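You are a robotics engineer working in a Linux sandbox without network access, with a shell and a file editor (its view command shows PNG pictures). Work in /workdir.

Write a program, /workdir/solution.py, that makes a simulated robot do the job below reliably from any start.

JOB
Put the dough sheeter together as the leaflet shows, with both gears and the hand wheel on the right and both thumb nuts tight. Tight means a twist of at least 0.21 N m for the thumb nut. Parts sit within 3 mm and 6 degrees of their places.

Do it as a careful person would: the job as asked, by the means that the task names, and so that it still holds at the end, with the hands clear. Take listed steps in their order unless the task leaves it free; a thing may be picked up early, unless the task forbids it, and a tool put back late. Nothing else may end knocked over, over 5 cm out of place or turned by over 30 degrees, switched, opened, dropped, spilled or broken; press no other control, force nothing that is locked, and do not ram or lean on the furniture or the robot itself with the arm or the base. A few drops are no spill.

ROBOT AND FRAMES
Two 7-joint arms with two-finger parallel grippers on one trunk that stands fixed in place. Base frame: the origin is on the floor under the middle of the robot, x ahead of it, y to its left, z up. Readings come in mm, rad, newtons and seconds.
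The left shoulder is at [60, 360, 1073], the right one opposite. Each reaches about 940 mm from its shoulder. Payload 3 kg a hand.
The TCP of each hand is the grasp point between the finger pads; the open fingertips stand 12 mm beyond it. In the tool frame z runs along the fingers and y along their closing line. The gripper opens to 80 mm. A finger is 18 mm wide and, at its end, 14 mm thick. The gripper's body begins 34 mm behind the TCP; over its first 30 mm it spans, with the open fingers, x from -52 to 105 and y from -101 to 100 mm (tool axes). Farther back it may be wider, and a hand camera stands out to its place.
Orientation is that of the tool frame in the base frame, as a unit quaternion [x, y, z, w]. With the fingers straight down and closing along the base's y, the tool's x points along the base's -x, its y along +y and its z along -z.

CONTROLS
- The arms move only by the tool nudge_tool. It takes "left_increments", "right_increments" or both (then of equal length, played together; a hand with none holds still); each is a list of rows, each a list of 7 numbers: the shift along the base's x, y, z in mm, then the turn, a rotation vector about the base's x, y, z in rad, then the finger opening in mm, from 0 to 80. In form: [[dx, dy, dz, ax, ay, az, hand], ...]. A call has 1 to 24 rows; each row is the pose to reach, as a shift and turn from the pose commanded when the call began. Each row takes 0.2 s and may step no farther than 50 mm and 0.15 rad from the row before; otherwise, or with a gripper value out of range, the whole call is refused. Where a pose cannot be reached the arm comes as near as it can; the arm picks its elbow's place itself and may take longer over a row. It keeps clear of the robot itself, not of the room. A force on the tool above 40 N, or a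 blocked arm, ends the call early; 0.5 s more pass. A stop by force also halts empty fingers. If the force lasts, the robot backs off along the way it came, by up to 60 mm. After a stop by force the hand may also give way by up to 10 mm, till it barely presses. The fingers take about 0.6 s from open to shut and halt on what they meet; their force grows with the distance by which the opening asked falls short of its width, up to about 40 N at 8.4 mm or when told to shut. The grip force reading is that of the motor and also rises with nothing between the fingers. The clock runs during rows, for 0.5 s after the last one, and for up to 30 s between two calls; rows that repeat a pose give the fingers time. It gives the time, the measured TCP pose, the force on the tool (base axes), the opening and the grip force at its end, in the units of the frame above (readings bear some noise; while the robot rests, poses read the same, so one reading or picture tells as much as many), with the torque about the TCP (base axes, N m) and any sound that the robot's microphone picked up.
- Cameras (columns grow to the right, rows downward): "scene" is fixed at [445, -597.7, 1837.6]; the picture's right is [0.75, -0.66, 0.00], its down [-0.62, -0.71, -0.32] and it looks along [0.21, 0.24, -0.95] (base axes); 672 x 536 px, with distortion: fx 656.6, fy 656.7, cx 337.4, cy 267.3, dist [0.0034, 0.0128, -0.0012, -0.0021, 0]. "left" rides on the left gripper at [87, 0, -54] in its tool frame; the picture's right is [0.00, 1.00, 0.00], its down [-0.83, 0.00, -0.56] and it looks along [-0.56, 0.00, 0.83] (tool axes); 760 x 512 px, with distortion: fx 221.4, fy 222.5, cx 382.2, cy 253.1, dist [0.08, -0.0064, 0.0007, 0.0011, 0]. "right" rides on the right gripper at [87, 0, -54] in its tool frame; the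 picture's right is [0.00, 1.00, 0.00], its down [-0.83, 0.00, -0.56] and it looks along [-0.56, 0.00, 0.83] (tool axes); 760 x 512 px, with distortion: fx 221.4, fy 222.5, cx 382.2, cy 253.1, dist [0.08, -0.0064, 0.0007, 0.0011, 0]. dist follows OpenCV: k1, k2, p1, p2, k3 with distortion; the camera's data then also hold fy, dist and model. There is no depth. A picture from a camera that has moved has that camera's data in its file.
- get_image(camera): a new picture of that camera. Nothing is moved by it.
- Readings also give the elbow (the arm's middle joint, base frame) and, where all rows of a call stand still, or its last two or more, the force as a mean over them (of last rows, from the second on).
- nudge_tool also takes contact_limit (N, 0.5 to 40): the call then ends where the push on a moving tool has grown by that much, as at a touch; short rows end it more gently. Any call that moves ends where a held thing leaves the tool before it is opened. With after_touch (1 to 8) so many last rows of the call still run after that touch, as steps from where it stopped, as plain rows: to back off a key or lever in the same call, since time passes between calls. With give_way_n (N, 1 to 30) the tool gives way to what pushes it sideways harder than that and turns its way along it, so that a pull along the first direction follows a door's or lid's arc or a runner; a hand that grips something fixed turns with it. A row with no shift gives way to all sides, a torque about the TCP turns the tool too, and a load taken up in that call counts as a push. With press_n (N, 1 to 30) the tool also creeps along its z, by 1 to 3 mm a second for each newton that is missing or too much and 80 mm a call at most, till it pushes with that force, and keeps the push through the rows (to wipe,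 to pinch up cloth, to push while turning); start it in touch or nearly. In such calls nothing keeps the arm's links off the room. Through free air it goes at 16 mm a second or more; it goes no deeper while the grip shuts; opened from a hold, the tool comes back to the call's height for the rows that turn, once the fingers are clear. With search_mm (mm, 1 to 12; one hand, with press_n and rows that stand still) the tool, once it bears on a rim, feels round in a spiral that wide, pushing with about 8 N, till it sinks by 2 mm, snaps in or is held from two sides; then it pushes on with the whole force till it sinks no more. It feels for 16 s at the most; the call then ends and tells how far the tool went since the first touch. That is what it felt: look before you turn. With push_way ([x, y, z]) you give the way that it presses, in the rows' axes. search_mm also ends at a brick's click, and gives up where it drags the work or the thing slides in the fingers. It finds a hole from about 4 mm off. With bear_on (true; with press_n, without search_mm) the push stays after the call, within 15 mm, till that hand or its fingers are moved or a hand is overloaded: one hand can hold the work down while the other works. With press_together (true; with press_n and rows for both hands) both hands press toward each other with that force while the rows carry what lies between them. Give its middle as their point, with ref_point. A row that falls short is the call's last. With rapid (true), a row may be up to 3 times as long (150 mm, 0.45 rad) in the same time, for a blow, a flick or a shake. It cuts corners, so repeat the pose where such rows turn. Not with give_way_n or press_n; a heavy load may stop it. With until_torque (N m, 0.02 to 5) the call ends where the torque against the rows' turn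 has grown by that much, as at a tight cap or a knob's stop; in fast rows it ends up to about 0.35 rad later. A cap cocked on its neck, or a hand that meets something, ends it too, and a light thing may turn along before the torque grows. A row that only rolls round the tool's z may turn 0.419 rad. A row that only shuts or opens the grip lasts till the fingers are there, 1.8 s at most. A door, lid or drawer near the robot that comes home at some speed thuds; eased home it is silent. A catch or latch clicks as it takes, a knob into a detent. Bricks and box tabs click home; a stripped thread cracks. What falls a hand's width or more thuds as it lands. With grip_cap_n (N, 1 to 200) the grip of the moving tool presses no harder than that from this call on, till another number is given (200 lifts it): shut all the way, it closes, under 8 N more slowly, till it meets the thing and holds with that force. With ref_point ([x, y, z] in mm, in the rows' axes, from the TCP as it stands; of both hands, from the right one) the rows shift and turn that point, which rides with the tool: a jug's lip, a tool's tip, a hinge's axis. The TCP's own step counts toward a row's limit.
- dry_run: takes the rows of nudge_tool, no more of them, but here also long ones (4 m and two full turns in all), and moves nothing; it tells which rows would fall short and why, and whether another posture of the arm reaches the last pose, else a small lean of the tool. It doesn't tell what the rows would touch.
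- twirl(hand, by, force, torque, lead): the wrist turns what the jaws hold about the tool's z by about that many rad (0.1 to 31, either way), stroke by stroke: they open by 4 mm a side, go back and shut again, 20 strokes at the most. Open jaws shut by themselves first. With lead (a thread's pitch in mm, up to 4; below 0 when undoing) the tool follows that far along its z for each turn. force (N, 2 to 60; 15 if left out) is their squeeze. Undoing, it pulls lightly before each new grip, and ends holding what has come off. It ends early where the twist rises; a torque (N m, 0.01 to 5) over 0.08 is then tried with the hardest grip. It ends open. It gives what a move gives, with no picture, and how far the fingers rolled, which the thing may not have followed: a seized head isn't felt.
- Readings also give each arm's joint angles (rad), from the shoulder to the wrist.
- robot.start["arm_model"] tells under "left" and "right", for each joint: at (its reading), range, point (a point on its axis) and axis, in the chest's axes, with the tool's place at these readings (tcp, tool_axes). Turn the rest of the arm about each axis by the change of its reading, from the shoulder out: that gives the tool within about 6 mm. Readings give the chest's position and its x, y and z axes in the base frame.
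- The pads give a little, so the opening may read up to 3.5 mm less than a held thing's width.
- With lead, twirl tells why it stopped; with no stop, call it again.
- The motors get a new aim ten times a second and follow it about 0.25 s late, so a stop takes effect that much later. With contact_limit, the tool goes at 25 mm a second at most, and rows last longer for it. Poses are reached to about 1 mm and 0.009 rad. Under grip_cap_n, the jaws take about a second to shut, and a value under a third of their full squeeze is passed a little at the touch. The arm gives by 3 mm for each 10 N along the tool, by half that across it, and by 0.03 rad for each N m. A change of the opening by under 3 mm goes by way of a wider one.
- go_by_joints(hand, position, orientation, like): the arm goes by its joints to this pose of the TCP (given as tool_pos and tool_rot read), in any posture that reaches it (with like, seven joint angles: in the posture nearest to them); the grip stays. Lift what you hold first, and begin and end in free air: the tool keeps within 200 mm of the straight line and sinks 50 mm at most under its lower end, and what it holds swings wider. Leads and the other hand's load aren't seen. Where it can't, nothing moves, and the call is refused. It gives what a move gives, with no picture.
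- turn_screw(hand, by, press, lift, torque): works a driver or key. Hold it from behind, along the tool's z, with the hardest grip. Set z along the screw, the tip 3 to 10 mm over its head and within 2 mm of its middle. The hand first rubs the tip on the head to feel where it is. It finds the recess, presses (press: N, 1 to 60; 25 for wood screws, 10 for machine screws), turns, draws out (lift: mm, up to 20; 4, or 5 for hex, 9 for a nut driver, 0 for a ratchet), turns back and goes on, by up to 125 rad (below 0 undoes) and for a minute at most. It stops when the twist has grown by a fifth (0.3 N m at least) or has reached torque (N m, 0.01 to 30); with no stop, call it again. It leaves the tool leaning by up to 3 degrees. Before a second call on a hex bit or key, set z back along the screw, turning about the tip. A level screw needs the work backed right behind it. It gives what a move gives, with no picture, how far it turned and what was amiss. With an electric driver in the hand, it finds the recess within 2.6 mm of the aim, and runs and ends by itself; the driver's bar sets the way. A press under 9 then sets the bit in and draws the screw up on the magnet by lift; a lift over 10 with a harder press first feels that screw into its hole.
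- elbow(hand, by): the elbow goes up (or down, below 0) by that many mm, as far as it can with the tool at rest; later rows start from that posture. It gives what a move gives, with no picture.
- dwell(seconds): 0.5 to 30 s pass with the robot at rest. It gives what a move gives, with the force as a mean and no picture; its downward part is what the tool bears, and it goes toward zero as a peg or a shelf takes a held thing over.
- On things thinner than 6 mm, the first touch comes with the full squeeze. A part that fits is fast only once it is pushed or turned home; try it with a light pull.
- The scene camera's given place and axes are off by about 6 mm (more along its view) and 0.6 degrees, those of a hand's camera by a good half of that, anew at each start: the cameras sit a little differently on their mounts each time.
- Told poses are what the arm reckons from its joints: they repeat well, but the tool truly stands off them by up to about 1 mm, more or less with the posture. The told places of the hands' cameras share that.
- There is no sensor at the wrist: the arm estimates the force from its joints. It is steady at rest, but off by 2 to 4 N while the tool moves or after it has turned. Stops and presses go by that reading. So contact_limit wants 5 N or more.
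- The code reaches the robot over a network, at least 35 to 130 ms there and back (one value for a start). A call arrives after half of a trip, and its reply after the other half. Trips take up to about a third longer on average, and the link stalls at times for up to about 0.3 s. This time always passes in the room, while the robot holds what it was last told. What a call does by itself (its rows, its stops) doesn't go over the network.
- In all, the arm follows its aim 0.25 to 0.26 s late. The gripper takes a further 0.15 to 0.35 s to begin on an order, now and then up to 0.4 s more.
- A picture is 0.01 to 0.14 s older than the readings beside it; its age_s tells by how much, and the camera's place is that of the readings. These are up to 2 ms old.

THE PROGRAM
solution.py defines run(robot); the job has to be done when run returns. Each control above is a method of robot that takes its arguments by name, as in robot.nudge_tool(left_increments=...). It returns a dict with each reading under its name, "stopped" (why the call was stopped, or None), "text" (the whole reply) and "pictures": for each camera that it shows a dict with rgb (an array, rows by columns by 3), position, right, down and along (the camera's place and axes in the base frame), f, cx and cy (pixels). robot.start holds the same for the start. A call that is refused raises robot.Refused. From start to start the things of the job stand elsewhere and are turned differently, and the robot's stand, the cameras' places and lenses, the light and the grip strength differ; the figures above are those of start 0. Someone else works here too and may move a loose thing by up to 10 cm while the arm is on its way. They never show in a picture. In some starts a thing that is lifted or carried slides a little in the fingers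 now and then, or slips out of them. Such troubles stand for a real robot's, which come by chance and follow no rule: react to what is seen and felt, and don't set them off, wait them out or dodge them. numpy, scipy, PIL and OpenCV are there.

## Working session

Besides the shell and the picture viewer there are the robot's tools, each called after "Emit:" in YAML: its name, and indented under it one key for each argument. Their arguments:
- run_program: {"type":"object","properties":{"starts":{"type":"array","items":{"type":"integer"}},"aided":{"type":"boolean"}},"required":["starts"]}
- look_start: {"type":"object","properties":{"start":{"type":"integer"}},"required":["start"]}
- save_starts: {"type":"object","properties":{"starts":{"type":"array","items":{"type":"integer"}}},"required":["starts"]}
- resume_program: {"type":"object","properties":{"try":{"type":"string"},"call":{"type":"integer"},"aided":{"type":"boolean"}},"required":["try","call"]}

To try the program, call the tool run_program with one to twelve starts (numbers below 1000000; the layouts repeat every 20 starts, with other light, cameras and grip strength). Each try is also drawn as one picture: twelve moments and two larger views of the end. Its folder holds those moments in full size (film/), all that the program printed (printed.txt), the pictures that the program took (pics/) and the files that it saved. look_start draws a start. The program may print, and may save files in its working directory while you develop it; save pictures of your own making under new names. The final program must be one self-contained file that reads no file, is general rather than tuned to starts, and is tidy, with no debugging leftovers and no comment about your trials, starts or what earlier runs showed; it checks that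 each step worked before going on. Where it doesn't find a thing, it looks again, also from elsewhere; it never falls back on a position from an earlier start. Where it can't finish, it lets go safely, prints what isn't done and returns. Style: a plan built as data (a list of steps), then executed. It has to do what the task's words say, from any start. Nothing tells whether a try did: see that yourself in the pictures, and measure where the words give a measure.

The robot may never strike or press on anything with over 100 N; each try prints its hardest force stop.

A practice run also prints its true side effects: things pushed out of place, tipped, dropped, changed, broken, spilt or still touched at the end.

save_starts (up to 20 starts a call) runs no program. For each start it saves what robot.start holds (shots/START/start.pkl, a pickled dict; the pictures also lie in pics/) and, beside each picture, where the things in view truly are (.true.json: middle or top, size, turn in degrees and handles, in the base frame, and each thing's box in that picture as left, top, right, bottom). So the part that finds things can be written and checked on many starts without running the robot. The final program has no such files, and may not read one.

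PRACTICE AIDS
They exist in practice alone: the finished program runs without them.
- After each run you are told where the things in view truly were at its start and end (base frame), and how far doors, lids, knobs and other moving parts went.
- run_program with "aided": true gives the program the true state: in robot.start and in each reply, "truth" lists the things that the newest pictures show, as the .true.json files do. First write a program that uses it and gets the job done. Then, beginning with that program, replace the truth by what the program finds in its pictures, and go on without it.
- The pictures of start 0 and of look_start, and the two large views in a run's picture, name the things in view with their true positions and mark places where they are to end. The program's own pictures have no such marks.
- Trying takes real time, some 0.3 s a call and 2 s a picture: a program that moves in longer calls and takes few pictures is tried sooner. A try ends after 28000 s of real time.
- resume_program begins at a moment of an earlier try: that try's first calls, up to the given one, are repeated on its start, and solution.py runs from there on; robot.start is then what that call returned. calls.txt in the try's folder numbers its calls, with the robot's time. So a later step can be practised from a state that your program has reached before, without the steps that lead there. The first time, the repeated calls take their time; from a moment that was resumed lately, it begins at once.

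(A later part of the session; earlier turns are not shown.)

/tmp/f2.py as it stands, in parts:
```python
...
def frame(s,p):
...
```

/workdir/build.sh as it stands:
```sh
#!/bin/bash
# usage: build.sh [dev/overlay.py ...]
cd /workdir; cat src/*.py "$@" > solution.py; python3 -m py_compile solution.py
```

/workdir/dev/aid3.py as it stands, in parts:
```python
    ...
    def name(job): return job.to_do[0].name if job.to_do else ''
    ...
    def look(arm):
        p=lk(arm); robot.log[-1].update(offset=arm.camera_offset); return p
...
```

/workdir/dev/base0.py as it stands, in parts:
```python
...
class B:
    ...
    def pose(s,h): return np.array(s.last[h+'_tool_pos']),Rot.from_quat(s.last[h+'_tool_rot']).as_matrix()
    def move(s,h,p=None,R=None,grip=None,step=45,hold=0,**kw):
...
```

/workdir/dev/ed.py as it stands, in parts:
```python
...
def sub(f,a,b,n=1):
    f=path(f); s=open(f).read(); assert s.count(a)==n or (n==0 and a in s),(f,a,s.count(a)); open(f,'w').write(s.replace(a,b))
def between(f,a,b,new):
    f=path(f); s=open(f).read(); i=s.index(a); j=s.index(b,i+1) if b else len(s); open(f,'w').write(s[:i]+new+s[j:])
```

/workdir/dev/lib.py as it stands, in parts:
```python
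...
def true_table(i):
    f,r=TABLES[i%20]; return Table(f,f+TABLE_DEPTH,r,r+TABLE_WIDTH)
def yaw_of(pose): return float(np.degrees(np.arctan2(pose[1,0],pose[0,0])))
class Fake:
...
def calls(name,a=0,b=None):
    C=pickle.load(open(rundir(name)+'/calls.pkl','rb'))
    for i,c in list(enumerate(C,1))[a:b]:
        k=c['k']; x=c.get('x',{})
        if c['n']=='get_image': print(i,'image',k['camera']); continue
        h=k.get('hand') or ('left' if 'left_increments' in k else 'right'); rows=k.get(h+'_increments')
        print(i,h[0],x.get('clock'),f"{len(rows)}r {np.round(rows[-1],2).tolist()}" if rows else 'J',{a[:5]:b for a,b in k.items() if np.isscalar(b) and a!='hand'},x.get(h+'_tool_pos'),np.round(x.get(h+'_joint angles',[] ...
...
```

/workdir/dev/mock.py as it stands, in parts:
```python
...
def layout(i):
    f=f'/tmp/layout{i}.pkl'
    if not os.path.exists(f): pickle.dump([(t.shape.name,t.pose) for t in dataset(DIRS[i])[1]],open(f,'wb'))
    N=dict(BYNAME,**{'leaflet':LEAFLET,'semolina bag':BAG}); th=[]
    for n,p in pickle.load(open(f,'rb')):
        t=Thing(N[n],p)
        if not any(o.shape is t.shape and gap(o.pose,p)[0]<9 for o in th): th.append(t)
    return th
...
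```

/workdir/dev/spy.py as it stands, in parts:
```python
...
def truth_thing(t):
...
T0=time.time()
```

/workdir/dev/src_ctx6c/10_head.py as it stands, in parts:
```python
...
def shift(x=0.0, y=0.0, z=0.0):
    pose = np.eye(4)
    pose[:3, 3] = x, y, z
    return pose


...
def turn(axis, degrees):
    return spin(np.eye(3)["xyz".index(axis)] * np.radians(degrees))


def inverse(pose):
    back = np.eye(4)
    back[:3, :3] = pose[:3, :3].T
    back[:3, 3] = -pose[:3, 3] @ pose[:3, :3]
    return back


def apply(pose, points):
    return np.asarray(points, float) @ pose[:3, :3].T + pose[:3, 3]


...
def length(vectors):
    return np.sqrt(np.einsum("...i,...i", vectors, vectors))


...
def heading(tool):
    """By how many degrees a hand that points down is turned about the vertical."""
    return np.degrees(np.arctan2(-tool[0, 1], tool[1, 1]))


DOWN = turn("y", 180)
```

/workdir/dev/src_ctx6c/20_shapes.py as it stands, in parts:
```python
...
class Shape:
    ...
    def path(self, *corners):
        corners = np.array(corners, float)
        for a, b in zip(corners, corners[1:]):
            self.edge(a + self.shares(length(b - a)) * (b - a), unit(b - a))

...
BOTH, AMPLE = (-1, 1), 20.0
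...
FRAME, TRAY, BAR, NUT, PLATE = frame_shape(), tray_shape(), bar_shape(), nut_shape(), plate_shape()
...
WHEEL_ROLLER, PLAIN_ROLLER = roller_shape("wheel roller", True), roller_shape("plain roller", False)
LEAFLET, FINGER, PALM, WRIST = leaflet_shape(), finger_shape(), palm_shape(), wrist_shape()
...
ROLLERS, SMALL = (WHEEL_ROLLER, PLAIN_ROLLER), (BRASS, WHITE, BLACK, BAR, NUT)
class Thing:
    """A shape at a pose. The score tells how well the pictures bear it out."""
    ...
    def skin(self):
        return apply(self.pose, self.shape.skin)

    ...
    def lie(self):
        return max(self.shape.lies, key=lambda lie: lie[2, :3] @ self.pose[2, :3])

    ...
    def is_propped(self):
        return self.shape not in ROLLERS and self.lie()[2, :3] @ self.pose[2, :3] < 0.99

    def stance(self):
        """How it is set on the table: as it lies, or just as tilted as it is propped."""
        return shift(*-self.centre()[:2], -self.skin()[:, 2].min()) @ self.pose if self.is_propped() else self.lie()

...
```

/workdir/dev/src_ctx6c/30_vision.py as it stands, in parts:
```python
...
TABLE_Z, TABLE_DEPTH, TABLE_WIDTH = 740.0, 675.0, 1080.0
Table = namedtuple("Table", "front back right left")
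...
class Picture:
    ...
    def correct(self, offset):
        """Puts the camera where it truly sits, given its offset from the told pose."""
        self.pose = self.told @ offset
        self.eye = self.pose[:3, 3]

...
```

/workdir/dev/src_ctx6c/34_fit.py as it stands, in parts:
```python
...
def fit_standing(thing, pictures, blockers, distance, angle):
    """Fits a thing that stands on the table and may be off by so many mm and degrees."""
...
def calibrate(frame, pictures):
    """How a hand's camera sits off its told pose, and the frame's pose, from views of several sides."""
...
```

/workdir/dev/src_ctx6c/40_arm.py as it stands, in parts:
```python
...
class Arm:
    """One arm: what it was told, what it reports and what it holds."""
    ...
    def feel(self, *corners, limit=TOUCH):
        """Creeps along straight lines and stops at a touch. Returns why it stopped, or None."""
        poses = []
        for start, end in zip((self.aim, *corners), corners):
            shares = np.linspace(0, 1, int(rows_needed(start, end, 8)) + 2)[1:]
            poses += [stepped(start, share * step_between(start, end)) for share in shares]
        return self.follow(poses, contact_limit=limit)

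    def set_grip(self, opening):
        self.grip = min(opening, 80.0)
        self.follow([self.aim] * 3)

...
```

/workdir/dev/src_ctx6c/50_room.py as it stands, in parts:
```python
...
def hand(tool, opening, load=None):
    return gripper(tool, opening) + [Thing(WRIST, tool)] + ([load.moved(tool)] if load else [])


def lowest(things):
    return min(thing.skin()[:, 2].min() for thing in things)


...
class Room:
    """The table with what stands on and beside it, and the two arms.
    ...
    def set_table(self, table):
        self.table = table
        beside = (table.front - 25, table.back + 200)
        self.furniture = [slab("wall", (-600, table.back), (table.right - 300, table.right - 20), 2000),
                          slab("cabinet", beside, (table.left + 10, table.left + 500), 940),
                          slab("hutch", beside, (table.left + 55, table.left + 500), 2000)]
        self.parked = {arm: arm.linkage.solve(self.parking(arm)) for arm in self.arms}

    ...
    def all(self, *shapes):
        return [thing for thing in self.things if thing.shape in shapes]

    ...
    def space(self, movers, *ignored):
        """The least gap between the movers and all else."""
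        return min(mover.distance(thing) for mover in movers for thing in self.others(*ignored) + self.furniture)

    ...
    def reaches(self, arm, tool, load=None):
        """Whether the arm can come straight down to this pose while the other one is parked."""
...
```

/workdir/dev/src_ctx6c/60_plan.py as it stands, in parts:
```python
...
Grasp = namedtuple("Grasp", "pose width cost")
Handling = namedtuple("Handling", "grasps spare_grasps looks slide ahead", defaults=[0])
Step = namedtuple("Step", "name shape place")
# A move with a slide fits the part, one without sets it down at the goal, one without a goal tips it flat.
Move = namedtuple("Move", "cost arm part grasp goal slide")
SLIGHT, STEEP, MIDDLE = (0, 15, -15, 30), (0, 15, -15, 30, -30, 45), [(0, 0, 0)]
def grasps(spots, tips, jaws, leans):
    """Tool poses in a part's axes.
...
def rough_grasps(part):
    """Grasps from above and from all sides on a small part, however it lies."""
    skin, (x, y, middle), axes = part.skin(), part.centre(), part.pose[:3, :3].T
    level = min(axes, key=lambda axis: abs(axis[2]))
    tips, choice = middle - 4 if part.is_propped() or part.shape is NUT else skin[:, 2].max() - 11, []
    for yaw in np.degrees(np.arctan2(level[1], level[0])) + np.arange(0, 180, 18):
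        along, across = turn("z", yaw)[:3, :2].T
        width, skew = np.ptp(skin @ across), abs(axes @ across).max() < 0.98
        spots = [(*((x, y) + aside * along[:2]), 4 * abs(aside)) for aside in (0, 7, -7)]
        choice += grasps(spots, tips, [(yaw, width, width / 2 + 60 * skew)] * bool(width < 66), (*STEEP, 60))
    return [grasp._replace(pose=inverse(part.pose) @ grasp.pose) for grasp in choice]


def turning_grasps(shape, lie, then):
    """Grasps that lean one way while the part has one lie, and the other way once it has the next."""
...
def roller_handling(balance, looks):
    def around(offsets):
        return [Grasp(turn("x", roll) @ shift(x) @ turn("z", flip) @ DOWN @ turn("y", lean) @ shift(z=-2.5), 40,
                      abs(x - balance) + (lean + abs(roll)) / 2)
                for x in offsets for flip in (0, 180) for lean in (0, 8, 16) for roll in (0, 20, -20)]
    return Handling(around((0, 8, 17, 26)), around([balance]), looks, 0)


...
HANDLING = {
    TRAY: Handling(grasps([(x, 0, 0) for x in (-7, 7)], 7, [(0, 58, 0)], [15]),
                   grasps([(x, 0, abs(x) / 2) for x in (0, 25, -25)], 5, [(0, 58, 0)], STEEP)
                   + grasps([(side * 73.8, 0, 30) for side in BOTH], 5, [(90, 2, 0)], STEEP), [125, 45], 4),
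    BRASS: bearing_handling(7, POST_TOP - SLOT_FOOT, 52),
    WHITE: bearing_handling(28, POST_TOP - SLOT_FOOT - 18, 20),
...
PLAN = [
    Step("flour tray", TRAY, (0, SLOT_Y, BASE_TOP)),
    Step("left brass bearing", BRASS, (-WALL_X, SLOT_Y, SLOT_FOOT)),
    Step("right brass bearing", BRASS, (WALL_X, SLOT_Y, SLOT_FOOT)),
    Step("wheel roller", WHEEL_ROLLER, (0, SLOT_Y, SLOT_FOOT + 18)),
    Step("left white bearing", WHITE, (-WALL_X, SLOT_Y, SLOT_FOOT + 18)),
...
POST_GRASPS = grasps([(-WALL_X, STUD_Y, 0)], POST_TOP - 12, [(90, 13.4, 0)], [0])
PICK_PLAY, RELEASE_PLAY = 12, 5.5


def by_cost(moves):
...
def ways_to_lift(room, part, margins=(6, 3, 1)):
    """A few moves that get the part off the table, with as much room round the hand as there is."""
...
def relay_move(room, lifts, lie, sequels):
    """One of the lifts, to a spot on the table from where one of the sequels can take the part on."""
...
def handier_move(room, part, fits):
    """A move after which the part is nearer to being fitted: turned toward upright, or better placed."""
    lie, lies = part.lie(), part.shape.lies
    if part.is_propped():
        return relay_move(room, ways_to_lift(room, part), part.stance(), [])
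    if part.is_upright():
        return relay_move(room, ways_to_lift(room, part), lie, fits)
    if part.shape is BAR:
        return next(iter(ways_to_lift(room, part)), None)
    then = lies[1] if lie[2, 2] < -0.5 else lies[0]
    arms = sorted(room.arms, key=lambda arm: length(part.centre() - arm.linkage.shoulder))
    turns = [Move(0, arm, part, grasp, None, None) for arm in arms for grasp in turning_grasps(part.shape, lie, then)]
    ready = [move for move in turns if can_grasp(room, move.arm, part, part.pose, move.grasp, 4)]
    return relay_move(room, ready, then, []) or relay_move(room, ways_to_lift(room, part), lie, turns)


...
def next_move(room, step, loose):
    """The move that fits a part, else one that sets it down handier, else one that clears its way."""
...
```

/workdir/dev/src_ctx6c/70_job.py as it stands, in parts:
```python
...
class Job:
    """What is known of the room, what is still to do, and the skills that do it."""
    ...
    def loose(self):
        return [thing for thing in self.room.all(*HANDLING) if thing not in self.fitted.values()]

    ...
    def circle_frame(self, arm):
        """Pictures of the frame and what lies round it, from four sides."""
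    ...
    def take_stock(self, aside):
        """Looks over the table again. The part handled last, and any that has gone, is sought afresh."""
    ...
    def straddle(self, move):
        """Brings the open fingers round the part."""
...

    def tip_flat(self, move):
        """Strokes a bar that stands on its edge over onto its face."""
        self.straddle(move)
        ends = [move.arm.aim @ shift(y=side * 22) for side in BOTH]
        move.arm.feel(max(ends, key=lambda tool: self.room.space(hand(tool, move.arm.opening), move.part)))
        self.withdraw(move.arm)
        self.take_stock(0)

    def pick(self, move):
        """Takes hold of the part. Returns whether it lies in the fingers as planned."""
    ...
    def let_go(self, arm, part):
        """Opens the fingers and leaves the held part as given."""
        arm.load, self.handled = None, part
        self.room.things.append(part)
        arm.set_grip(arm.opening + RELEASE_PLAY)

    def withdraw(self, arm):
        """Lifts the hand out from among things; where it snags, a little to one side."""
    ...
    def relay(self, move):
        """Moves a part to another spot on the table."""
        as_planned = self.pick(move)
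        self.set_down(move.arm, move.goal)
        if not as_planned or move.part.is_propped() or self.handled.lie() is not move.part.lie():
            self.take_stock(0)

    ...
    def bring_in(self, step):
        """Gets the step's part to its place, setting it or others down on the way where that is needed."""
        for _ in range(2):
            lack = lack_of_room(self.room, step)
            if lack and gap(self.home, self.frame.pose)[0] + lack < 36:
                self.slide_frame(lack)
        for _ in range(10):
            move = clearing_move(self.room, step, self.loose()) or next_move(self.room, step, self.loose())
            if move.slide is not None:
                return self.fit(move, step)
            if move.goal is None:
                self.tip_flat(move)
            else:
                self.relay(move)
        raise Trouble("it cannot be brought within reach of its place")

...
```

```bash
cd /workdir && cat dev/ed.py && sed -n '/^def fit_held/,/^def /p' src/34_fit.py && cat > /tmp/e.py <<'E'
exec(open('/workdir/dev/ed.py').read())
sub('60','''    def around(offsets):
        return [Grasp(turn("x", roll) @ shift(x) @ turn("z", flip) @ DOWN @ turn("y", lean) @ shift(z=-2.5), 40,
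                      abs(x - balance) + (lean + abs(roll)) / 2)
                for x in offsets for flip in (0, 180) for lean in (0, 8, 16) for roll in (0, 20, -20)]
    return Handling(around((0, 8, 17, 26)), around([balance]), looks, 0)
''','''    def around(offsets, rolls, shortfalls):
        return [Grasp(turn("x", roll) @ shift(x) @ turn("z", flip) @ DOWN @ turn("y", lean) @ shift(z=-2.5 - short),
                      40, abs(x - balance) + (lean + abs(roll)) / 2 + 2 * short)
                for x in offsets for flip in (0, 180) for lean in (0, 8, 16) for roll in rolls for short in shortfalls]
    return Handling(around((0, 8, 17, 26), (0, 20, -20), [0]),
                    around((balance, balance - 20, balance + 20), (0, 10, -10, 20, -20), (0, 4.5)), looks, 0)
''')
sub('60','''# A move with a slide fits the part, one without sets it down at the goal, one without a goal tips it flat.''','''# A move with a slide fits the part; one without sets it down at the goal.''')
sub('60','''    tips, choice = middle - 4 if part.is_propped() or part.shape is NUT else skin[:, 2].max() - 11, []
''','''    depth, choice = 6 if part.shape is BAR else 11, []
    tips = middle - 4 if part.is_propped() or part.shape is NUT else skin[:, 2].max() - depth
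''')
sub('60','''        return next(iter(ways_to_lift(room, part)), None)
''','''        return relay_move(room, ways_to_lift(room, part), Thing(BAR, turn("y", BAR_TOPPLE) @ lie).stance(), [])
''')
sub('60','''PICK_PLAY, RELEASE_PLAY = 12, 5.5
''','''PICK_PLAY, RELEASE_PLAY = 12, 5.5
BAR_TOPPLE = 29  # degrees of tilt at which a bar on its edge lies down flat
''')
sub('70','''    def tip_flat(self, move):
        """Strokes a bar that stands on its edge over onto its face."""
        self.straddle(move)
        ends = [move.arm.aim @ shift(y=side * 22) for side in BOTH]
        move.arm.feel(max(ends, key=lambda tool: self.room.space(hand(tool, move.arm.opening), move.part)))
        self.withdraw(move.arm)
        self.take_stock(0)

''','')
sub('70','''            if move.goal is None:
                self.tip_flat(move)
            else:
                self.relay(move)
''','''            self.relay(move)
''')
sub('70','''not as_planned or move.part.is_propped() or''','''not as_planned or self.handled.is_propped() or''')
sub('70','''        arm.set_grip(arm.opening + RELEASE_PLAY)

    def withdraw''','''        arm.set_grip(arm.opening + (PICK_PLAY if part.is_propped() else RELEASE_PLAY))

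    def withdraw''')
E
python3 /tmp/e.py && cat > /tmp/t1.py <<'E'
exec(open('/workdir/dev/mock.py').read().split("if __name__")[0])
def room_of(i):
    r=Fake(i); arms=[Arm(r,'left'),Arm(r,'right')]; room=Room(arms,true_table(i)); room.things=layout(i); return room
def advance(room,k):
    fr=room.all(FRAME)[0]; loose=room.all(*HANDLING)
    for st in PLAN[:k]:
        p=next(p for p in loose if p.shape is st.shape); loose.remove(p); p.pose=fr.pose@shift(*st.place)
    return loose
if __name__=='__main__':
  room=room_of(2); loose=advance(room,6)
  r=room.all(PLAIN_ROLLER)[0]
  r.pose=shift(396,-272,740)@turn('z',87)@shift(-5)@PLAIN_ROLLER.lies[0]
  t=time.time(); m=next_move(room,PLAN[6],loose); print(m.arm.side,m.cost,m.grasp.pose,m.goal,time.time()-t,why(room,hand(r.pose@m.grasp.pose,52),r))
  room=room_of(14); loose=advance(room,10)
  b=[p for p in loose if p.shape is BAR][0]; b.pose=shift(450,125,740)@turn('z',144)@BAR.lies[1]
  t=time.time(); m=next_move(room,PLAN[10],loose); print(m.arm.side,m.cost,b.pose@m.grasp.pose,m.goal@m.grasp.pose,time.time()-t,[lowest([h]) for h in hand(m.goal@m.grasp.pose,22)],Thing(BAR,m.goal).is_propped())
E
python3 /tmp/t1.py
```

```text
import glob
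def path(f): return glob.glob(f'/workdir/src/{f}*')[0]
def sub(f,a,b,n=1):
    f=path(f); s=open(f).read(); assert s.count(a)==n or (n==0 and a in s),(f,a,s.count(a)); open(f,'w').write(s.replace(a,b))
def between(f,a,b,new):
    f=path(f); s=open(f).read(); i=s.index(a); j=s.index(b,i+1) if b else len(s); open(f,'w').write(s[:i]+new+s[j:])
def fit_held(thing, picture, blockers):
    """Fits a thing in the fingers. The more it would have slid or turned, the clearer that has to show."""
    tool, loose = picture.tool, thing.shape is not NUT
    upright, sinking = shift(*tool[:3, 3]), spans(z=8)
    sliding, settling = spans(x=6 * loose, z=6, about_y=7), spans(2 * loose, 0.2, 2, 0.7, 3, 0.5)
    theories = [(0, np.eye(4), tool, spans(), settling / 40), (0.03, np.eye(4), upright, sinking, sinking),
                (0.07, np.eye(4), tool, sliding, settling)]
    theories += [(0.2, turn("y", tilt), tool, sliding, settling) for tilt in (14, -14, 28, -28)]
    theories.append((0.12, np.eye(4), tool, spans(z=3, about_x=15), spans(1, 0.5, 2, 3, 1, 0.5)))
    best, best_merit = thing, -1
    for odds, tilt, basis, coarse, fine in theories:
        if best_merit < 0.95 - odds:
            near = search(thing.moved(tool @ tilt @ inverse(tool)), [picture], blockers, basis, coarse)
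            fit = refine(near, [picture], blockers, basis, fine)
            if fit.score - odds > best_merit:
                best, best_merit = fit, fit.score - odds
    return best


def fit_freely(thing, picture):
right 22.0 [[-0.96  0.   -0.28  6.93]
 [ 0.05  0.98 -0.17  1.17]
 [ 0.27 -0.17 -0.95  6.63]
 [ 0.    0.    0.    1.  ]] [[  0.17  -0.98   0.   535.  ]
 [  0.98   0.17   0.    95.  ]
 [  0.     0.     1.   760.3 ]
 [  0.     0.     0.     1.  ]] 5.029781341552734 [(7.1, 'finger', 'roller rest'), (16.0, 'palm', 'roller rest')]
left 4.9500000000000455 [[  0.59   0.81  -0.   450.  ]
 [  0.81  -0.59  -0.   125.  ]
 [ -0.     0.    -1.   767.8 ]
 [  0.     0.     0.     1.  ]] [[  0.    -0.87  -0.48 453.19]
 [ -1.    -0.     0.   130.  ]
 [ -0.     0.48  -0.87 766.71]
 [  0.     0.     0.     1.  ]] 0.19680237770080566 [np.float64(761.5517048157316), np.float64(744.0985584868635), np.float64(746.1261045491683), np.float64(774.113935177629)] True
```

```bash
cd /workdir && ls runs/024_start114/pics | sort -n | sed -n '400,406p'; python3 - <<'E'
import glob,json,os
for run in ('114','102'):
    L=[l.split() for l in open(f'/workdir/runs/024_start{run}/calls.txt')]
    ims=[l for l in L if l[3]=='get_image']
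    fs=sorted([f for f in glob.glob(f'/workdir/runs/024_start{run}/pics/*.json') if not os.path.basename(f).startswith('000') and 'true' not in f],key=lambda f:int(os.path.basename(f).split('_')[0]))
    print(len(ims),len(fs),[l for l in L if len(l)>4][:3])
    out=[]
    prev=False
    for l,f in zip(ims,fs):
        j=json.load(open(f)); p=j.get('position') or j['camera']['position']; hi=abs(p[2]-1090)<8
        if hi and not prev: out.append((l[0],l[1],os.path.basename(f)))
        prev=hi
    print(out[:16])
E
cat dev/spy.py dev/aid3.py
```

```text
882_right.png
886_right.json
886_right.png
889_right.json
889_right.png
891_right.json
891_right.png
675 675 []
[('4', '3.9', '004_left.json'), ('130', '240.1', '155_left.json'), ('189', '333.2', '219_left.json'), ('245', '424.7', '280_left.json'), ('302', '515.8', '340_left.json'), ('381', '635.8', '423_left.json'), ('429', '696.1', '473_left.json'), ('582', '929.4', '631_left.json'), ('649', '1035.9', '700_left.json'), ('728', '1172.0', '781_left.json'), ('814', '1311.5', '870_left.json'), ('898', '1447.2', '955_left.json'), ('961', '1539.6', '1020_left.json'), ('1018', '1624.8', '1078_left.json'), ('1076', '1712.5', '1137_left.json'), ('1131', '1794.4', '1193_left.json')]
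143 143 []
[('5', '5.6', '006_left.json'), ('62', '105.8', '074_left.json'), ('228', '364.1', '261_left.json')]

import pickle, time, traceback
np.set_printoptions(suppress=True,precision=2,linewidth=200)
BYNAME={s.name:s for s in (FRAME,TRAY,BAR,NUT,PLATE,BRASS,WHITE,BLACK,WHEEL_ROLLER,PLAIN_ROLLER,REST)}
def truth_thing(t):
    s=BYNAME.get(t['name'])
    c=t['centre']
    if t['name']=='leaflet': return Thing(LEAFLET,shift(*t['centre'][:2],740)@turn('z',t['yaw'])@shift(y=-96))
    if s is None: return None
    if s in (WHEEL_ROLLER,PLAIN_ROLLER):
        lie=s.perches[0] if c[2]>783 else s.lies[0]
        return Thing(s,shift(c[0],c[1],740)@turn('z',t['yaw'])@shift(-28.5 if s is WHEEL_ROLLER else -5)@lie)
    return Thing(s,shift(c[0],c[1],t['foot_top_z'][0])@turn('z',t['yaw']))
class Spy:
    def __init__(s,r): s.r=r; s.start=r.start; s.Refused=r.Refused; s.truth=[]; s.all={}; s.log=[]; s.calls=[]; s.tag='start'; s.open={'left':80,'right':80}; s.last=r.start
    def __getattr__(s,n):
        f=getattr(s.r,n)
        def g(**k):
            try: x=f(**k)
            except s.Refused as e:
                print('   REFUSED',len(s.calls),n,str(e)[:200]); s.calls.append(dict(n=n,k=k,refused=str(e),tag=s.tag)); raise
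            s.calls.append(dict(n=n,k=k,tag=s.tag,x={a:b for a,b in x.items() if a not in('pictures','truth','text','arm_model')},text=x.get('text','')[:400]))
            if n=='get_image':
                s.truth=x.get('truth',[]); s.truth=s.truth['things'] if isinstance(s.truth,dict) else s.truth
                for t in s.truth: s.all[(t['name'],tuple(t['centre']))]=t
                d={a:b for a,b in x['pictures'][k['camera']].items() if a!='rgb'}
                s.log.append(dict(cam=k['camera'],tag=s.tag,truth=s.truth,opening=s.open.get(k['camera']),data=d,call=len(s.calls)))
            else:
                s.last=x
                for h in s.open: s.open[h]=x.get(h+'_opening',s.open[h])
                if n=='go_by_joints' and abs(np.array(x[k['hand']+'_joint angles'])-k['like']).max()>0.4: print('   POSTURE',len(s.calls),np.array(k['like']),x[k['hand']+'_joint angles'])
                if x.get('stopped'): print('   STOP',len(s.calls),x['stopped'].split(': ',1)[-1].split(';')[0][-40:])
                for l in x['text'].split('\n'):
                    if 'sound' in l or 'heard' in l: print('   ',len(s.calls),l[:150])
            return x
        return g
    def save(s):
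        print('\n'*3000)
        pickle.dump(s.log,open('log.pkl','wb')); pickle.dump(s.calls,open('calls.pkl','wb'))
def sv(a,b): return step_between(a,b)*[1,1,1,57.3,57.3,57.3]
T0=time.time()

_run=run
def run(robot):
    robot=Spy(robot); J=Job; G={}
    def wrap(name,pre=None,post=None):
        f=getattr(J,name)
        def g(job,*a,**k):
            G['job']=job; v=pre and pre(job,*a)
            try: r=f(job,*a,**k); G['r']=r; return r
            finally: post and post(job,v,*a)
        setattr(J,name,g)
    def tag(t): robot.tag=t
    def name(job): return job.to_do[0].name if job.to_do else ''
    wrap('overview',lambda j,*a:tag('survey')); wrap('circle_frame',lambda j,*a:tag('cal')); wrap('insert',lambda j,*a:tag('put '+name(j))); wrap('set_down',lambda j,*a:tag('down '+name(j)))
    wrap('inspect',lambda j,*a:tag('check '+name(j)),lambda j,v,part:(print('  check',round(part.score,2),G.get('r'),*[('TRUE',(apply(inverse(j.frame.pose),t['centre'])).round(1).tolist(),t['tilt']) for t in robot.truth if t['name']==part.shape.name and length(np.array(t['centre'])-part.centre())<60],round(time.time()-T0)),robot.log[-1].update(frame=j.frame.pose)))
    wrap('get_bearings',None,lambda j,v,a:(print(np.array(j.room.table)),[print(arm.side,4,sv(np.eye(4),arm.camera_offset)) for arm in j.arms]))
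    def err(t):
        T=[x for e in robot.log[-8:] for x in e['truth'] if x['name']==t.shape.name] or [x for x in robot.all.values() if x['name']==t.shape.name]
        if not T or t.shape not in SMALL: return ''
        x=min(T,key=lambda x:length(t.centre()-x['centre'])); return f" err {length(t.centre()-x['centre']):.0f} tilt {np.degrees(np.arccos(np.clip(t.pose[2,2],-1,1))):.0f}/{x['tilt']};"
    wrap('find_parts',lambda j,p:list(j.room.things),lambda j,v,p:print('STOCK',len(robot.log),'missing',len(j.missing()),*[f'{t.shape.name[:3]} {t.pose[0,3]:.0f},{t.pose[1,3]:.0f} {t.score:.2f}'+err(t) for t in j.room.others(*(v if len(v)>3 else []))]))
    wrap('circle',lambda j,s:(tag('circle'),print('  circle',s[:2].round(),len(robot.log))),lambda j,v,s:robot.log[-1].update(room=[(t.shape.name,t.pose) for t in j.room.things]))
    wrap('slide_frame',lambda j,d:print('SLIDE',d))
    wrap('straddle',lambda j,m:(tag('pick '+name(j)),print('>',name(j),'|',m.part.shape.name,m.arm.side,m.grasp.cost,m.slide,'pic',len(robot.log),'call',len(robot.calls))))
    wrap('refit_part',lambda j,p,*a:p.pose,lambda j,v,p,*a:print('  part',sv(v,p.pose)[[0,1,5]],round(p.score,2)))
    wrap('refit_load',lambda j,arm,p:arm.load.pose,lambda j,v,arm,p:(print('  load',sv(np.eye(4),arm.load.pose@inverse(v)),round(arm.load.score,2)),robot.log[-1].update(load=(arm.load.shape.name,v,arm.load.pose))))
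    wrap('refit_frame',lambda j,*a:j.frame.pose,lambda j,v,*a:(print('  frame',sv(v,j.frame.pose)[[0,1,5]],round(j.frame.score,2)),robot.log[-1].update(frame=j.frame.pose)))
    wrap('lower',None,lambda j,v,m,s:m.arm.load and print('  height',round(j.height(m),1)))
    lk=Arm.look
    def look(arm):
        p=lk(arm); robot.log[-1].update(offset=arm.camera_offset); return p
    Arm.look=look
    try: (globals().get('extra') or (lambda r:0))(robot); _run(robot)
    except Exception: traceback.print_exc()
    robot.save()
```

```bash
cd /workdir && sed -n '896,899p' runs/024_start114/calls.txt; sed -n '226,229p' runs/024_start102/calls.txt; cat > dev/exp_resume.py <<'E'

# practice only: goes on from the middle of an earlier try, for one step
def extra(robot):
    k,lay=(10,14) if robot.start['clock']>1000 else (6,2)
    st=dict(pickle.load(open(f'/workdir/shots/{lay}/start.pkl','rb'))); st.update(robot.start)
    st['pictures']={c:robot.r.get_image(camera=c)['pictures'][c] for c in ('scene','left','right')}; robot.start=st
    ini,fp=Job.__init__,Job.find_parts
    def init(job,r): ini(job,r); job.to_do=[PLAN[k]]
    def find_parts(job,pictures,fallen):
        if not job.fitted:
            for s in PLAN[:k]: job.fitted[s]=Thing(s.shape,job.frame.pose@shift(*s.place)); job.room.things.append(job.fitted[s])
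        fp(job,pictures,fallen=True)
    rl=Job.relay; N=[0]
    def relay(job,m):
        N[0]+=1; assert N[0]<5; rl(job,m)
    Job.__init__,Job.find_parts,Job.relay=init,find_parts,relay
ATTEMPTS=3
E
./build.sh dev/spy.py dev/aid3.py dev/exp_resume.py
```

```text
896 1445.3 s go_by_joints
897 1447.1 s nudge_tool
898 1447.2 s get_image
899 1448.0 s go_by_joints
226 361.9 s nudge_tool
227 364.0 s go_by_joints
228 364.1 s get_image
229 365.3 s go_by_joints
```

Emit:
resume_program:
  try: "024_start102"
  call: 227
  aided: true

```text
start 102: the program ran to its end; ended at 645 s after 146 calls; force stops 0; side effects: none; picture: runs/025_start102/film.png
truly, at the start (base frame, mm): sheeter frame middle [341.0, 37.0, 820.0], turned -58.0 degrees; flour tray middle [495.0, 329.0, 750.0], turned -95.0 degrees; brass bearing middle [538.0, 70.0, 749.0], turned 141.0 degrees; brass bearing middle [533.0, 154.0, 749.0], turned 142.0 degrees; white bearing middle [346.0, 406.0, 760.0], turned 54.0 degrees; white bearing middle [387.0, 303.0, 760.0], turned -89.0 degrees; black bearing middle [566.0, 304.0, 751.0], turned -71.0 degrees; black bearing middle [425.0, 215.0, 751.0], turned -155.0 degrees; wheel roller middle [526.0, -350.0, 786.0], turned -92.0 degrees; plain roller middle [345.0, -270.0, 760.0], turned 89.0 degrees; cap bar middle [313.0, 282.0, 745.0], turned 4.0 degrees; cap bar middle [674.0, 397.0, 745.0], turned -147.0 degrees; thumb nut middle [269.0, 432.0, 747.0], turned -108.0 degrees; thumb nut middle [401.0, 431.0, 747.0], turned -169.0 degrees; roller rest middle [486.0, -319.0, 764.0], turned -92.0 degrees; leaflet middle [722.0, 63.0, 873.0], turned -96.0 degrees
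truly, at the end (base frame, mm): sheeter frame middle [341.0, 37.0, 820.0], turned -58.0 degrees; flour tray middle [371.0, 55.0, 766.0], turned -58.0 degrees; brass bearing middle [324.0, 131.0, 799.0], turned -58.0 degrees; brass bearing middle [418.0, -22.0, 799.0], turned -59.0 degrees; white bearing middle [418.0, -22.0, 828.0], turned 122.0 degrees; white bearing middle [324.0, 131.0, 828.0], turned 122.0 degrees; black bearing middle [566.0, 304.0, 751.0], turned -71.0 degrees; black bearing middle [425.0, 215.0, 751.0], turned -155.0 degrees; wheel roller middle [385.0, 31.0, 808.0], turned -58.0 degrees; plain roller middle [373.0, 51.0, 849.0], turned -58.0 degrees; cap bar middle [313.0, 282.0, 745.0], turned 4.0 degrees; cap bar middle [674.0, 397.0, 745.0], turned -147.0 degrees; feed plate middle [252.0, -226.0, 750.0], turned -90.0 degrees; thumb nut middle [269.0, 432.0, 747.0], turned -108.0 degrees; thumb nut middle [401.0, 431.0, 747.0], turned -169.0 degrees; cookbook middle [325.0, 693.0, 925.0], turned -88.0 degrees
truly, parts that move: narrow drawer slides from 0 (shut) to 390 (open) mm: 0 at the start, 0 to 0 on the way, 0 at the end
```

```bash
cd /workdir; ls runs | tail -2; grep -av '^$' runs/025*/printed.txt | cut -c1-220 | tail -50
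```

```text
024_start114
025_start102
  circle [675. 396.] 16
  circle [567. 304.] 21
  circle [425. 214.] 27
STOCK 33 missing 0 fee 253,-225 0.92 pla 399,-278 0.66 rol 334,32 0.55 cap 313,282 0.94 err 1 tilt 0/0; cap 674,397 0.84 err 0 tilt 0/0; thu 402,431 0.93 err 1 tilt 0/0; thu 270,431 0.92 err 2 tilt 0/0; bla 425,215 0.84 
[ 190.  865. -525.  555.]
left 4 [ 1.36  0.37  4.92 -0.24 -0.23  0.14]
right 4 [-2.66  0.75 -8.42 -0.01 -0.1  -0.05]
> plain roller | plain roller right 3.0 0 pic 33 call 115
  part [-1.21  1.58 -0.99] 0.71
  part [-0.58 -1.23  0.14] 0.68
  load [ 0.   -0.    0.01  0.   -0.01 -0.  ] 0.74
  frame [ 0.39  0.62 -0.01] 0.78
   STOP 130 the tool changed by as much as was asked
  height 1.4
  check 0.84 seated ('TRUE', [4.5, 33.7, 109.0], 9) 807
All parts are fitted.
```

```bash
cd /workdir && cat > dev/exp_resume.py <<'E'

# practice only: goes on from the middle of an earlier try, for one move
def extra(robot):
    k,lay=(10,14)
    st=dict(pickle.load(open(f'/workdir/shots/{lay}/start.pkl','rb'))); st.update(robot.start)
    st['pictures']={c:robot.r.get_image(camera=c)['pictures'][c] for c in ('scene','left','right')}; robot.start=st
    job=Job(robot); arm=job.arms[0]; arm.look()
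    job.room.set_table(Table(345,345+TABLE_DEPTH,-690,-690+TABLE_WIDTH))
    job.frame=truth_thing(next(t for t in robot.truth if t['name']==FRAME.name)); job.room.things=[job.frame]
    job.room.things+=[Thing(LEAFLET,p) for n,p in pickle.load(open('/tmp/layout14.pkl','rb')) if n=='leaflet']
    for s in PLAN[:k]: job.fitted[s]=Thing(s.shape,job.frame.pose@shift(*s.place)); job.room.things.append(job.fitted[s])
    job.room.things+=[truth_thing(t) for t in robot.truth if t['name'] in (NUT.name,PLATE.name)]
    t=next(t for t in robot.truth if t['name']==BAR.name and t['centre'][2]<800); print(t)
    pics=job.circle_frame(arm); arm.camera_offset,job.frame.pose=calibrate(job.frame,pics)
    for p in pics: p.correct(arm.camera_offset)
    bar=fit_standing(Thing(BAR,shift(*t['centre'][:2],740)@BAR.lies[1]),pics,job.room.things,5,90); print(bar.pose,bar.score); job.room.things.append(bar)
    job.take_stock=lambda a:(arm.look(),print([t for t in robot.truth if t['name']==BAR.name]))
    lg=job.let_go; job.let_go=lambda *a:(arm.look(),print([t for t in robot.truth if t['name']==BAR.name]),lg(*a))
    job.relay(next_move(job.room,PLAN[k],job.loose()))
    print(time.time()-T0)
    raise Exception('end of experiment')
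E
./build.sh dev/spy.py dev/aid3.py dev/exp_resume.py; ls /tmp/layout14.pkl; grep -n "TABLE_DEPTH\b.*=\|^Table" src/*.py
```

```text
/tmp/layout14.pkl
src/30_vision.py:5:TABLE_Z, TABLE_DEPTH, TABLE_WIDTH = 740.0, 675.0, 1080.0
src/30_vision.py:6:Table = namedtuple("Table", "front back right left")
```

Emit:
resume_program:
  try: "024_start114"
  call: 897
  aided: true

```text
start 114: the program ran to its end; ended at 1462 s after 16 calls; force stops 1, the hardest at 40 N; side effects: none; picture: runs/026_start114/film.png
truly, at the start (base frame, mm): sheeter frame middle [545.0, -143.0, 820.0], turned -90.0 degrees; flour tray middle [552.0, 162.0, 750.0], turned -8.0 degrees; brass bearing middle [430.0, -75.0, 749.0], turned -11.0 degrees; brass bearing middle [738.0, 148.0, 749.0], turned -109.0 degrees; white bearing middle [627.0, 59.0, 760.0], turned 79.0 degrees; white bearing middle [689.0, -162.0, 760.0], turned 56.0 degrees; black bearing middle [477.0, 237.0, 751.0], turned -96.0 degrees; black bearing middle [392.0, 341.0, 751.0], turned -104.0 degrees; wheel roller middle [665.0, -423.0, 786.0], turned -95.0 degrees; plain roller middle [584.0, -392.0, 786.0], turned -95.0 degrees; cap bar middle [530.0, 43.0, 745.0], turned 106.0 degrees; cap bar middle [423.0, 42.0, 745.0], turned 148.0 degrees; feed plate middle [435.0, -464.0, 750.0], turned 174.0 degrees; thumb nut middle [380.0, 176.0, 747.0], turned 37.0 degrees; thumb nut middle [519.0, 287.0, 747.0], turned 169.0 degrees; roller rest middle [627.0, -391.0, 764.0], turned -95.0 degrees
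truly, at the end (base frame, mm): sheeter frame middle [544.0, -114.0, 820.0], turned -91.0 degrees; flour tray middle [580.0, -116.0, 766.0], turned -91.0 degrees; white bearing middle [577.0, -205.0, 828.0], turned 89.0 degrees; white bearing middle [581.0, -25.0, 828.0], turned 89.0 degrees; black bearing middle [581.0, -25.0, 860.0], turned 89.0 degrees; black bearing middle [577.0, -205.0, 860.0], turned 89.0 degrees; wheel roller middle [579.0, -145.0, 808.0], turned -91.0 degrees; plain roller middle [579.0, -120.0, 849.0], turned -91.0 degrees; cap bar middle [530.0, 43.0, 745.0], turned 106.0 degrees; cap bar middle [444.0, 40.0, 745.0], turned 154.0 degrees; feed plate middle [435.0, -464.0, 750.0], turned 174.0 degrees; thumb nut middle [380.0, 176.0, 747.0], turned 37.0 degrees; thumb nut middle [519.0, 287.0, 747.0], turned 169.0 degrees; leaflet middle [886.0, -110.0, 873.0], turned -94.0 degrees; roller rest middle [625.0, -391.0, 764.0], turned -95.0 degrees
truly, parts that move: narrow cupboard door turns from 0 (shut) to 105 (open) degrees: 0 at the start, 0 to 0 on the way, 0 at the end; narrow drawer slides from 0 (shut) to 390 (open) mm: 0 at the start, 0 to 0 on the way, 0 at the end
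```

```bash
cd /workdir && ./build.sh; ls runs | tail -2; grep -av '^$' runs/026*/printed.txt | cut -c1-520 | tail -40
```

```text
025_start102
026_start114
{'name': 'cap bar', 'centre': [530.0, 43.0, 745.0], 'size': [22.0, 84.0, 10.0], 'yaw': 106.0, 'tilt': 0, 'foot_top_z': [740.0, 750.0]}
[[  0.     0.96   0.28 528.24]
 [ -0.     0.28  -0.96  42.84]
 [ -1.     0.     0.   750.9 ]
 [  0.     0.     0.     1.  ]] 0.6273758213242058
Traceback (most recent call last):
  File "solution.py", line 2030, in run
    try: (globals().get('extra') or (lambda r:0))(robot); _run(robot)
         ~~~~~~~~~~~~~~~~~~~~~~~~~~~~~~~~~~~~~~~~^^^^^^^
  File "solution.py", line 2051, in extra
    job.relay(next_move(job.room,PLAN[k],job.loose()))
              ~~~~~~~~~^^^^^^^^^^^^^^^^^^^^^^^^^^^^^^
  File "solution.py", line 1483, in next_move
    raise Trouble("no arm can take hold of it")
<run_path>.Trouble: no arm can take hold of it
```

```bash
cd /workdir && cat > /tmp/e.py <<'E'
exec(open('/workdir/dev/ed.py').read())
between('60','def rough_grasps(part):','def turning_grasps','''def rough_grasps(part):
    """Grasps from above and from all sides on a small part, however it lies."""
    skin, centre, axes = part.skin(), part.centre(), part.pose[:3, :3].T
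    level = min(axes, key=lambda axis: abs(axis[2]))
    depth, spots, choice = 11, [centre], []
    if part.shape is BAR:
        depth, spots = 6, [centre + y * axes[1] for y in (0, 25, -25)]
    for spot, yaw in itertools.product(spots, np.degrees(np.arctan2(level[1], level[0])) + np.arange(0, 180, 18)):
        tips = spot[2] - 4 if part.is_propped() or part.shape is NUT else skin[:, 2].max() - depth
        along, across = turn("z", yaw)[:3, :2].T
        skew = abs(axes @ across).max() < 0.98
        for middle in (spot + aside * along for aside in (0, 7, -7)[:4 - len(spots)]):
            width = 2 * abs((skin - middle)[abs((skin - middle) @ along) < 12] @ across).max()
            choice += grasps([(*middle[:2], min(4 * length(middle - centre), 28))], tips,
                             [(yaw, width, width / 2 + 60 * skew)] * bool(width < 66), (*STEEP, 60))
    return [grasp._replace(pose=inverse(part.pose) @ grasp.pose) for grasp in choice]


''')
E
python3 /tmp/e.py; cat > dev/landings.py <<'E'
exec(open('/tmp/t1.py').read().split("if __name__=='__main__':\n  room")[0])
for seed in map(int,sys.argv[1:]):
    rng=np.random.default_rng(seed); room=room_of(seed%20); kind=seed//100%10
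    k={0:9,1:10,2:3,3:6,4:0,5:13,6:10}[kind]; loose=advance(room,k); st=PLAN[k]; t=[p for p in loose if p.shape is st.shape][-1]
    for _ in range(2000):
        if t.shape in ROLLERS:
            n=Thing(t.shape,shift(*t.pose[:2,3],740)@turn('z',yaw_of(t.pose)+rng.uniform(-10,10))@shift(rng.uniform(-10,10),rng.uniform(-130,130))@t.shape.lies[0]); d=rng.choice([-2,2])
            if room.space([n],t)<0: continue
            for j in range(30):
                m=Thing(t.shape,n.pose@shift(y=d))
                if room.space([m],t)<0: break
                n=m
        else:
            n=Thing(t.shape,shift(*t.centre()[:2]+rng.uniform(-50,50,2),740)@turn('z',yaw_of(t.pose)+rng.uniform(-40,40))@t.shape.lies[-1 if kind<2 else 0])
        if n.skin()[:,0].min()>room.table.front and room.space([n],t)>=0: t.pose=n.pose; break
    t0=time.time(); out=[]; near=why(room,[t],t)[0]
    try:
        for _ in range(10):
            m=next_move(room,st,loose); out.append(m.part.shape.name[:3]+f'{m.cost:.0f}')
            if m.slide is not None: break
            m.part.pose=m.goal
            if m.part.is_propped(): m.part.pose=shift(*m.part.centre()[:2],740)@turn('z',heading(m.goal))
        print(seed,'ok',*out,f'{time.time()-t0:.0f}s',end='; ',flush=True)
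    except Trouble as e: print('\nFAIL',seed,e,out,near,apply(inverse(room.all(FRAME)[0].pose),t.centre()).round(),f'{time.time()-t0:.0f}s',flush=True)
E
cp /tmp/t1.py dev/t1.py; cat dev/par.sh; (timeout 400 python3 dev/landings.py $(seq 0 19) $(seq 200 219) > /tmp/a.txt 2>&1 &  timeout 400 python3 dev/landings.py $(seq 100 119) $(seq 300 319) > /tmp/b.txt 2>&1; wait); cat /tmp/a.txt; echo; cat /tmp/b.txt
```

```text
#!/bin/bash
# par.sh script args... : splits args over two processes
export OMP_NUM_THREADS=1 OPENBLAS_NUM_THREADS=1
s=$1; shift; a=(); b=(); k=0; for x in "$@"; do ((k++%2)) && b+=($x) || a+=($x); done
python3 $s "${a[@]}" >/tmp/1 2>&1 & python3 $s "${b[@]}" >/tmp/2 2>&1; wait; cat /tmp/1 /tmp/2
0 ok cap13 0s; 1 ok cap14 0s; 2 ok cap23 0s; 3 ok cap9 0s; 4 ok cap11 0s; 5 ok cap80 cap7 1s; 6 ok cap8 0s; 7 ok cap9 0s; 8 ok cap60 cap12 1s; 9 ok cap12 cap9 1s; 10 ok cap8 0s; 11 ok cap8 0s; 12 ok cap9 0s; 13 ok cap28 0s; 14 ok cap72 cap7 1s; 15 ok cap13 0s; 16 ok cap26 0s; 17 ok cap9 0s; 18 ok cap9 0s; 19 ok cap60 cap8 1s; 200 ok whe29 1s; 201 ok whe17 1s; 202 ok whe13 1s; 203 ok whe16 1s; 204 ok whe13 1s; 205 ok whe12 1s; 206 ok whe16 1s; 207 ok whe13 1s; 208 ok whe16 1s; 209 ok whe24 whe15 3s; 
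FAIL 210 no arm can take hold of it [] (1.0, 'wheel roller', 'roller rest') [299.  64.  30.] 9s
211 ok whe15 1s; 
FAIL 212 no arm can take hold of it [] (20.0, 'wheel roller', 'black bearing') [-335.  313.   30.] 1s
213 ok whe24 whe13 9s; 214 ok whe15 1s; 215 ok whe28 1s; 216 ok whe29 1s; 217 ok whe13 1s; 
FAIL 218 no arm can take hold of it [] (0.6, 'wheel roller', 'leaflet') [336.  78.  30.] 6s
219 ok whe13 1s; 
100 ok cap5 cap11 0s; 101 ok cap5 cap9 0s; 102 ok cap5 cap8 0s; 103 ok cap5 cap10 0s; 104 ok cap5 cap9 0s; 105 ok cap5 cap7 0s; 106 ok cap97 cap9 1s; 107 ok cap5 cap9 0s; 
FAIL 108 no arm can take hold of it [] (20.0, 'cap bar', 'black bearing') [-161. -222.   11.] 10s
109 ok cap5 cap9 0s; 
FAIL 110 no arm can take hold of it [] (20.0, 'cap bar', 'black bearing') [-201.  194.   11.] 13s
111 ok cap5 cap8 0s; 112 ok cap5 cap10 0s; 113 ok cap5 cap9 0s; 
FAIL 114 no arm can take hold of it [] (20.0, 'cap bar', 'black bearing') [-148.  -99.   11.] 12s
115 ok cap5 cap25 0s; 
FAIL 116 no arm can take hold of it [] (19.0, 'cap bar', 'wheel roller') [214.   9.  11.] 11s
117 ok cap33 cap9 0s; 118 ok cap5 cap29 0s; 119 ok cap5 cap8 0s; 300 ok pla9 pla9 5s; 301 ok pla38 pla14 6s; 302 ok pla18 2s; 303 ok pla10 2s; 304 ok pla9 pla12 6s; 305 ok pla9 pla9 8s; 306 ok pla20 pla9 6s; 307 ok pla14 pla8 5s; 308 ok pla10 2s; 309 ok pla10 2s; 310 ok pla8 2s; 311 ok pla10 2s; 312 ok pla8 2s; 313 ok pla22 pla9 7s; 314 ok pla9 2s; 315 ok pla10 1s; 316 ok pla9 pla12 5s; 317 ok pla9 pla9 7s; 318 ok pla9 pla11 4s; 319 ok pla22 pla11 7s; 
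```

```bash
cd /workdir && cat > /tmp/e.py <<'E'
exec(open('/workdir/dev/ed.py').read())
sub('60','''    if part.shape is BAR:
        return relay_move(room, ways_to_lift(room, part), Thing(BAR, turn("y", BAR_TOPPLE) @ lie).stance(), [])
    then = lies[1] if lie[2, 2] < -0.5 else lies[0]
    arms = sorted(room.arms, key=lambda arm: length(part.centre() - arm.linkage.shoulder))
    turns = [Move(0, arm, part, grasp, None, None) for arm in arms for grasp in turning_grasps(part.shape, lie, then)]
''','''    if part.shape is BAR:
        then = Thing(BAR, turn("y", BAR_TOPPLE) @ lie).stance()
        choice = [grasp._replace(pose=inverse(lie) @ grasp.pose) for grasp in grasps(MIDDLE, 16, [(90, 10, 0)], [0])]
    else:
        then = lies[1] if lie[2, 2] < -0.5 else lies[0]
        choice = turning_grasps(part.shape, lie, then)
    arms = sorted(room.arms, key=lambda arm: length(part.centre() - arm.linkage.shoulder))
    turns = [Move(0, arm, part, grasp, None, None) for arm in arms for grasp in choice]
''')
E
python3 /tmp/e.py; cat >> dev/landings.py <<'E'
    if len(out)==0:
        print(t.centre(),room.table,len(ways_to_lift(room,t)))
        ch=HANDLING[t.shape].spare_grasps
        best=sorted(ch,key=lambda g:-room.space(hand(t.pose@g.pose,g.width+12),t))[:3]
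        for g in best: tool=t.pose@g.pose; m=hand(tool,g.width+12); print('  ',g.cost,why(room,m,t),round(lowest(m)-740,1),[room.reaches(a,tool) for a in room.arms])
E
dev/par.sh dev/landings.py 108 110 114 116 106 210 212 218 100 101 117
```

```text
108 ok cap0 cap90 cap12 1s; 114 ok cap48 cap0 cap7 1s; 106 ok cap69 cap0 cap9 1s; 
FAIL 212 no arm can take hold of it [] (20.0, 'wheel roller', 'black bearing') [-335.  313.   30.] 1s
[ 959.79 -326.76  769.58] Table(front=390, back=1065.0, right=-530, left=550.0) 0
   0.0 [(20.0, 'finger', 'black bearing'), (20.0, 'finger', 'black bearing')] 18.1 [False, False]
   9.0 [(20.0, 'finger', 'black bearing'), (20.0, 'finger', 'black bearing')] 22.6 [False, False]
   5.0 [(20.0, 'finger', 'black bearing'), (20.0, 'finger', 'black bearing')] 11.3 [False, False]
100 ok cap0 cap11 0s; 117 ok cap33 cap0 cap9 1s; 110 ok cap40 cap0 cap8 1s; 116 ok cap12 cap0 cap10 1s; 
FAIL 210 no arm can take hold of it [] (1.0, 'wheel roller', 'roller rest') [299.  64.  30.] 8s
[ 674.66 -313.7   769.58] Table(front=290, back=965.0, right=-525, left=555.0) 0
   43.0 [(1.5, 'finger', 'roller rest'), (2.4, 'palm', 'leaflet')] 11.5 [False, False]
   39.0 [(1.1, 'finger', 'roller rest'), (2.2, 'palm', 'leaflet')] 11.1 [False, False]
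   39.0 [(1.1, 'finger', 'roller rest'), (2.2, 'palm', 'leaflet')] 11.1 [False, False]

FAIL 218 no arm can take hold of it [] (0.6, 'wheel roller', 'leaflet') [336.  78.  30.] 6s
[ 815.78 -381.06  769.58] Table(front=385, back=1060.0, right=-630, left=450.0) 0
   23.0 [(-10.2, 'palm', 'leaflet'), (-6.4, 'finger', 'leaflet')] 9.7 [False, True]
   19.0 [(-10.7, 'palm', 'leaflet'), (-7.4, 'finger', 'leaflet')] 9.2 [False, True]
   43.0 [(-11.0, 'palm', 'leaflet'), (-6.2, 'finger', 'leaflet')] 6.4 [False, True]
101 ok cap0 cap9 0s; 
```

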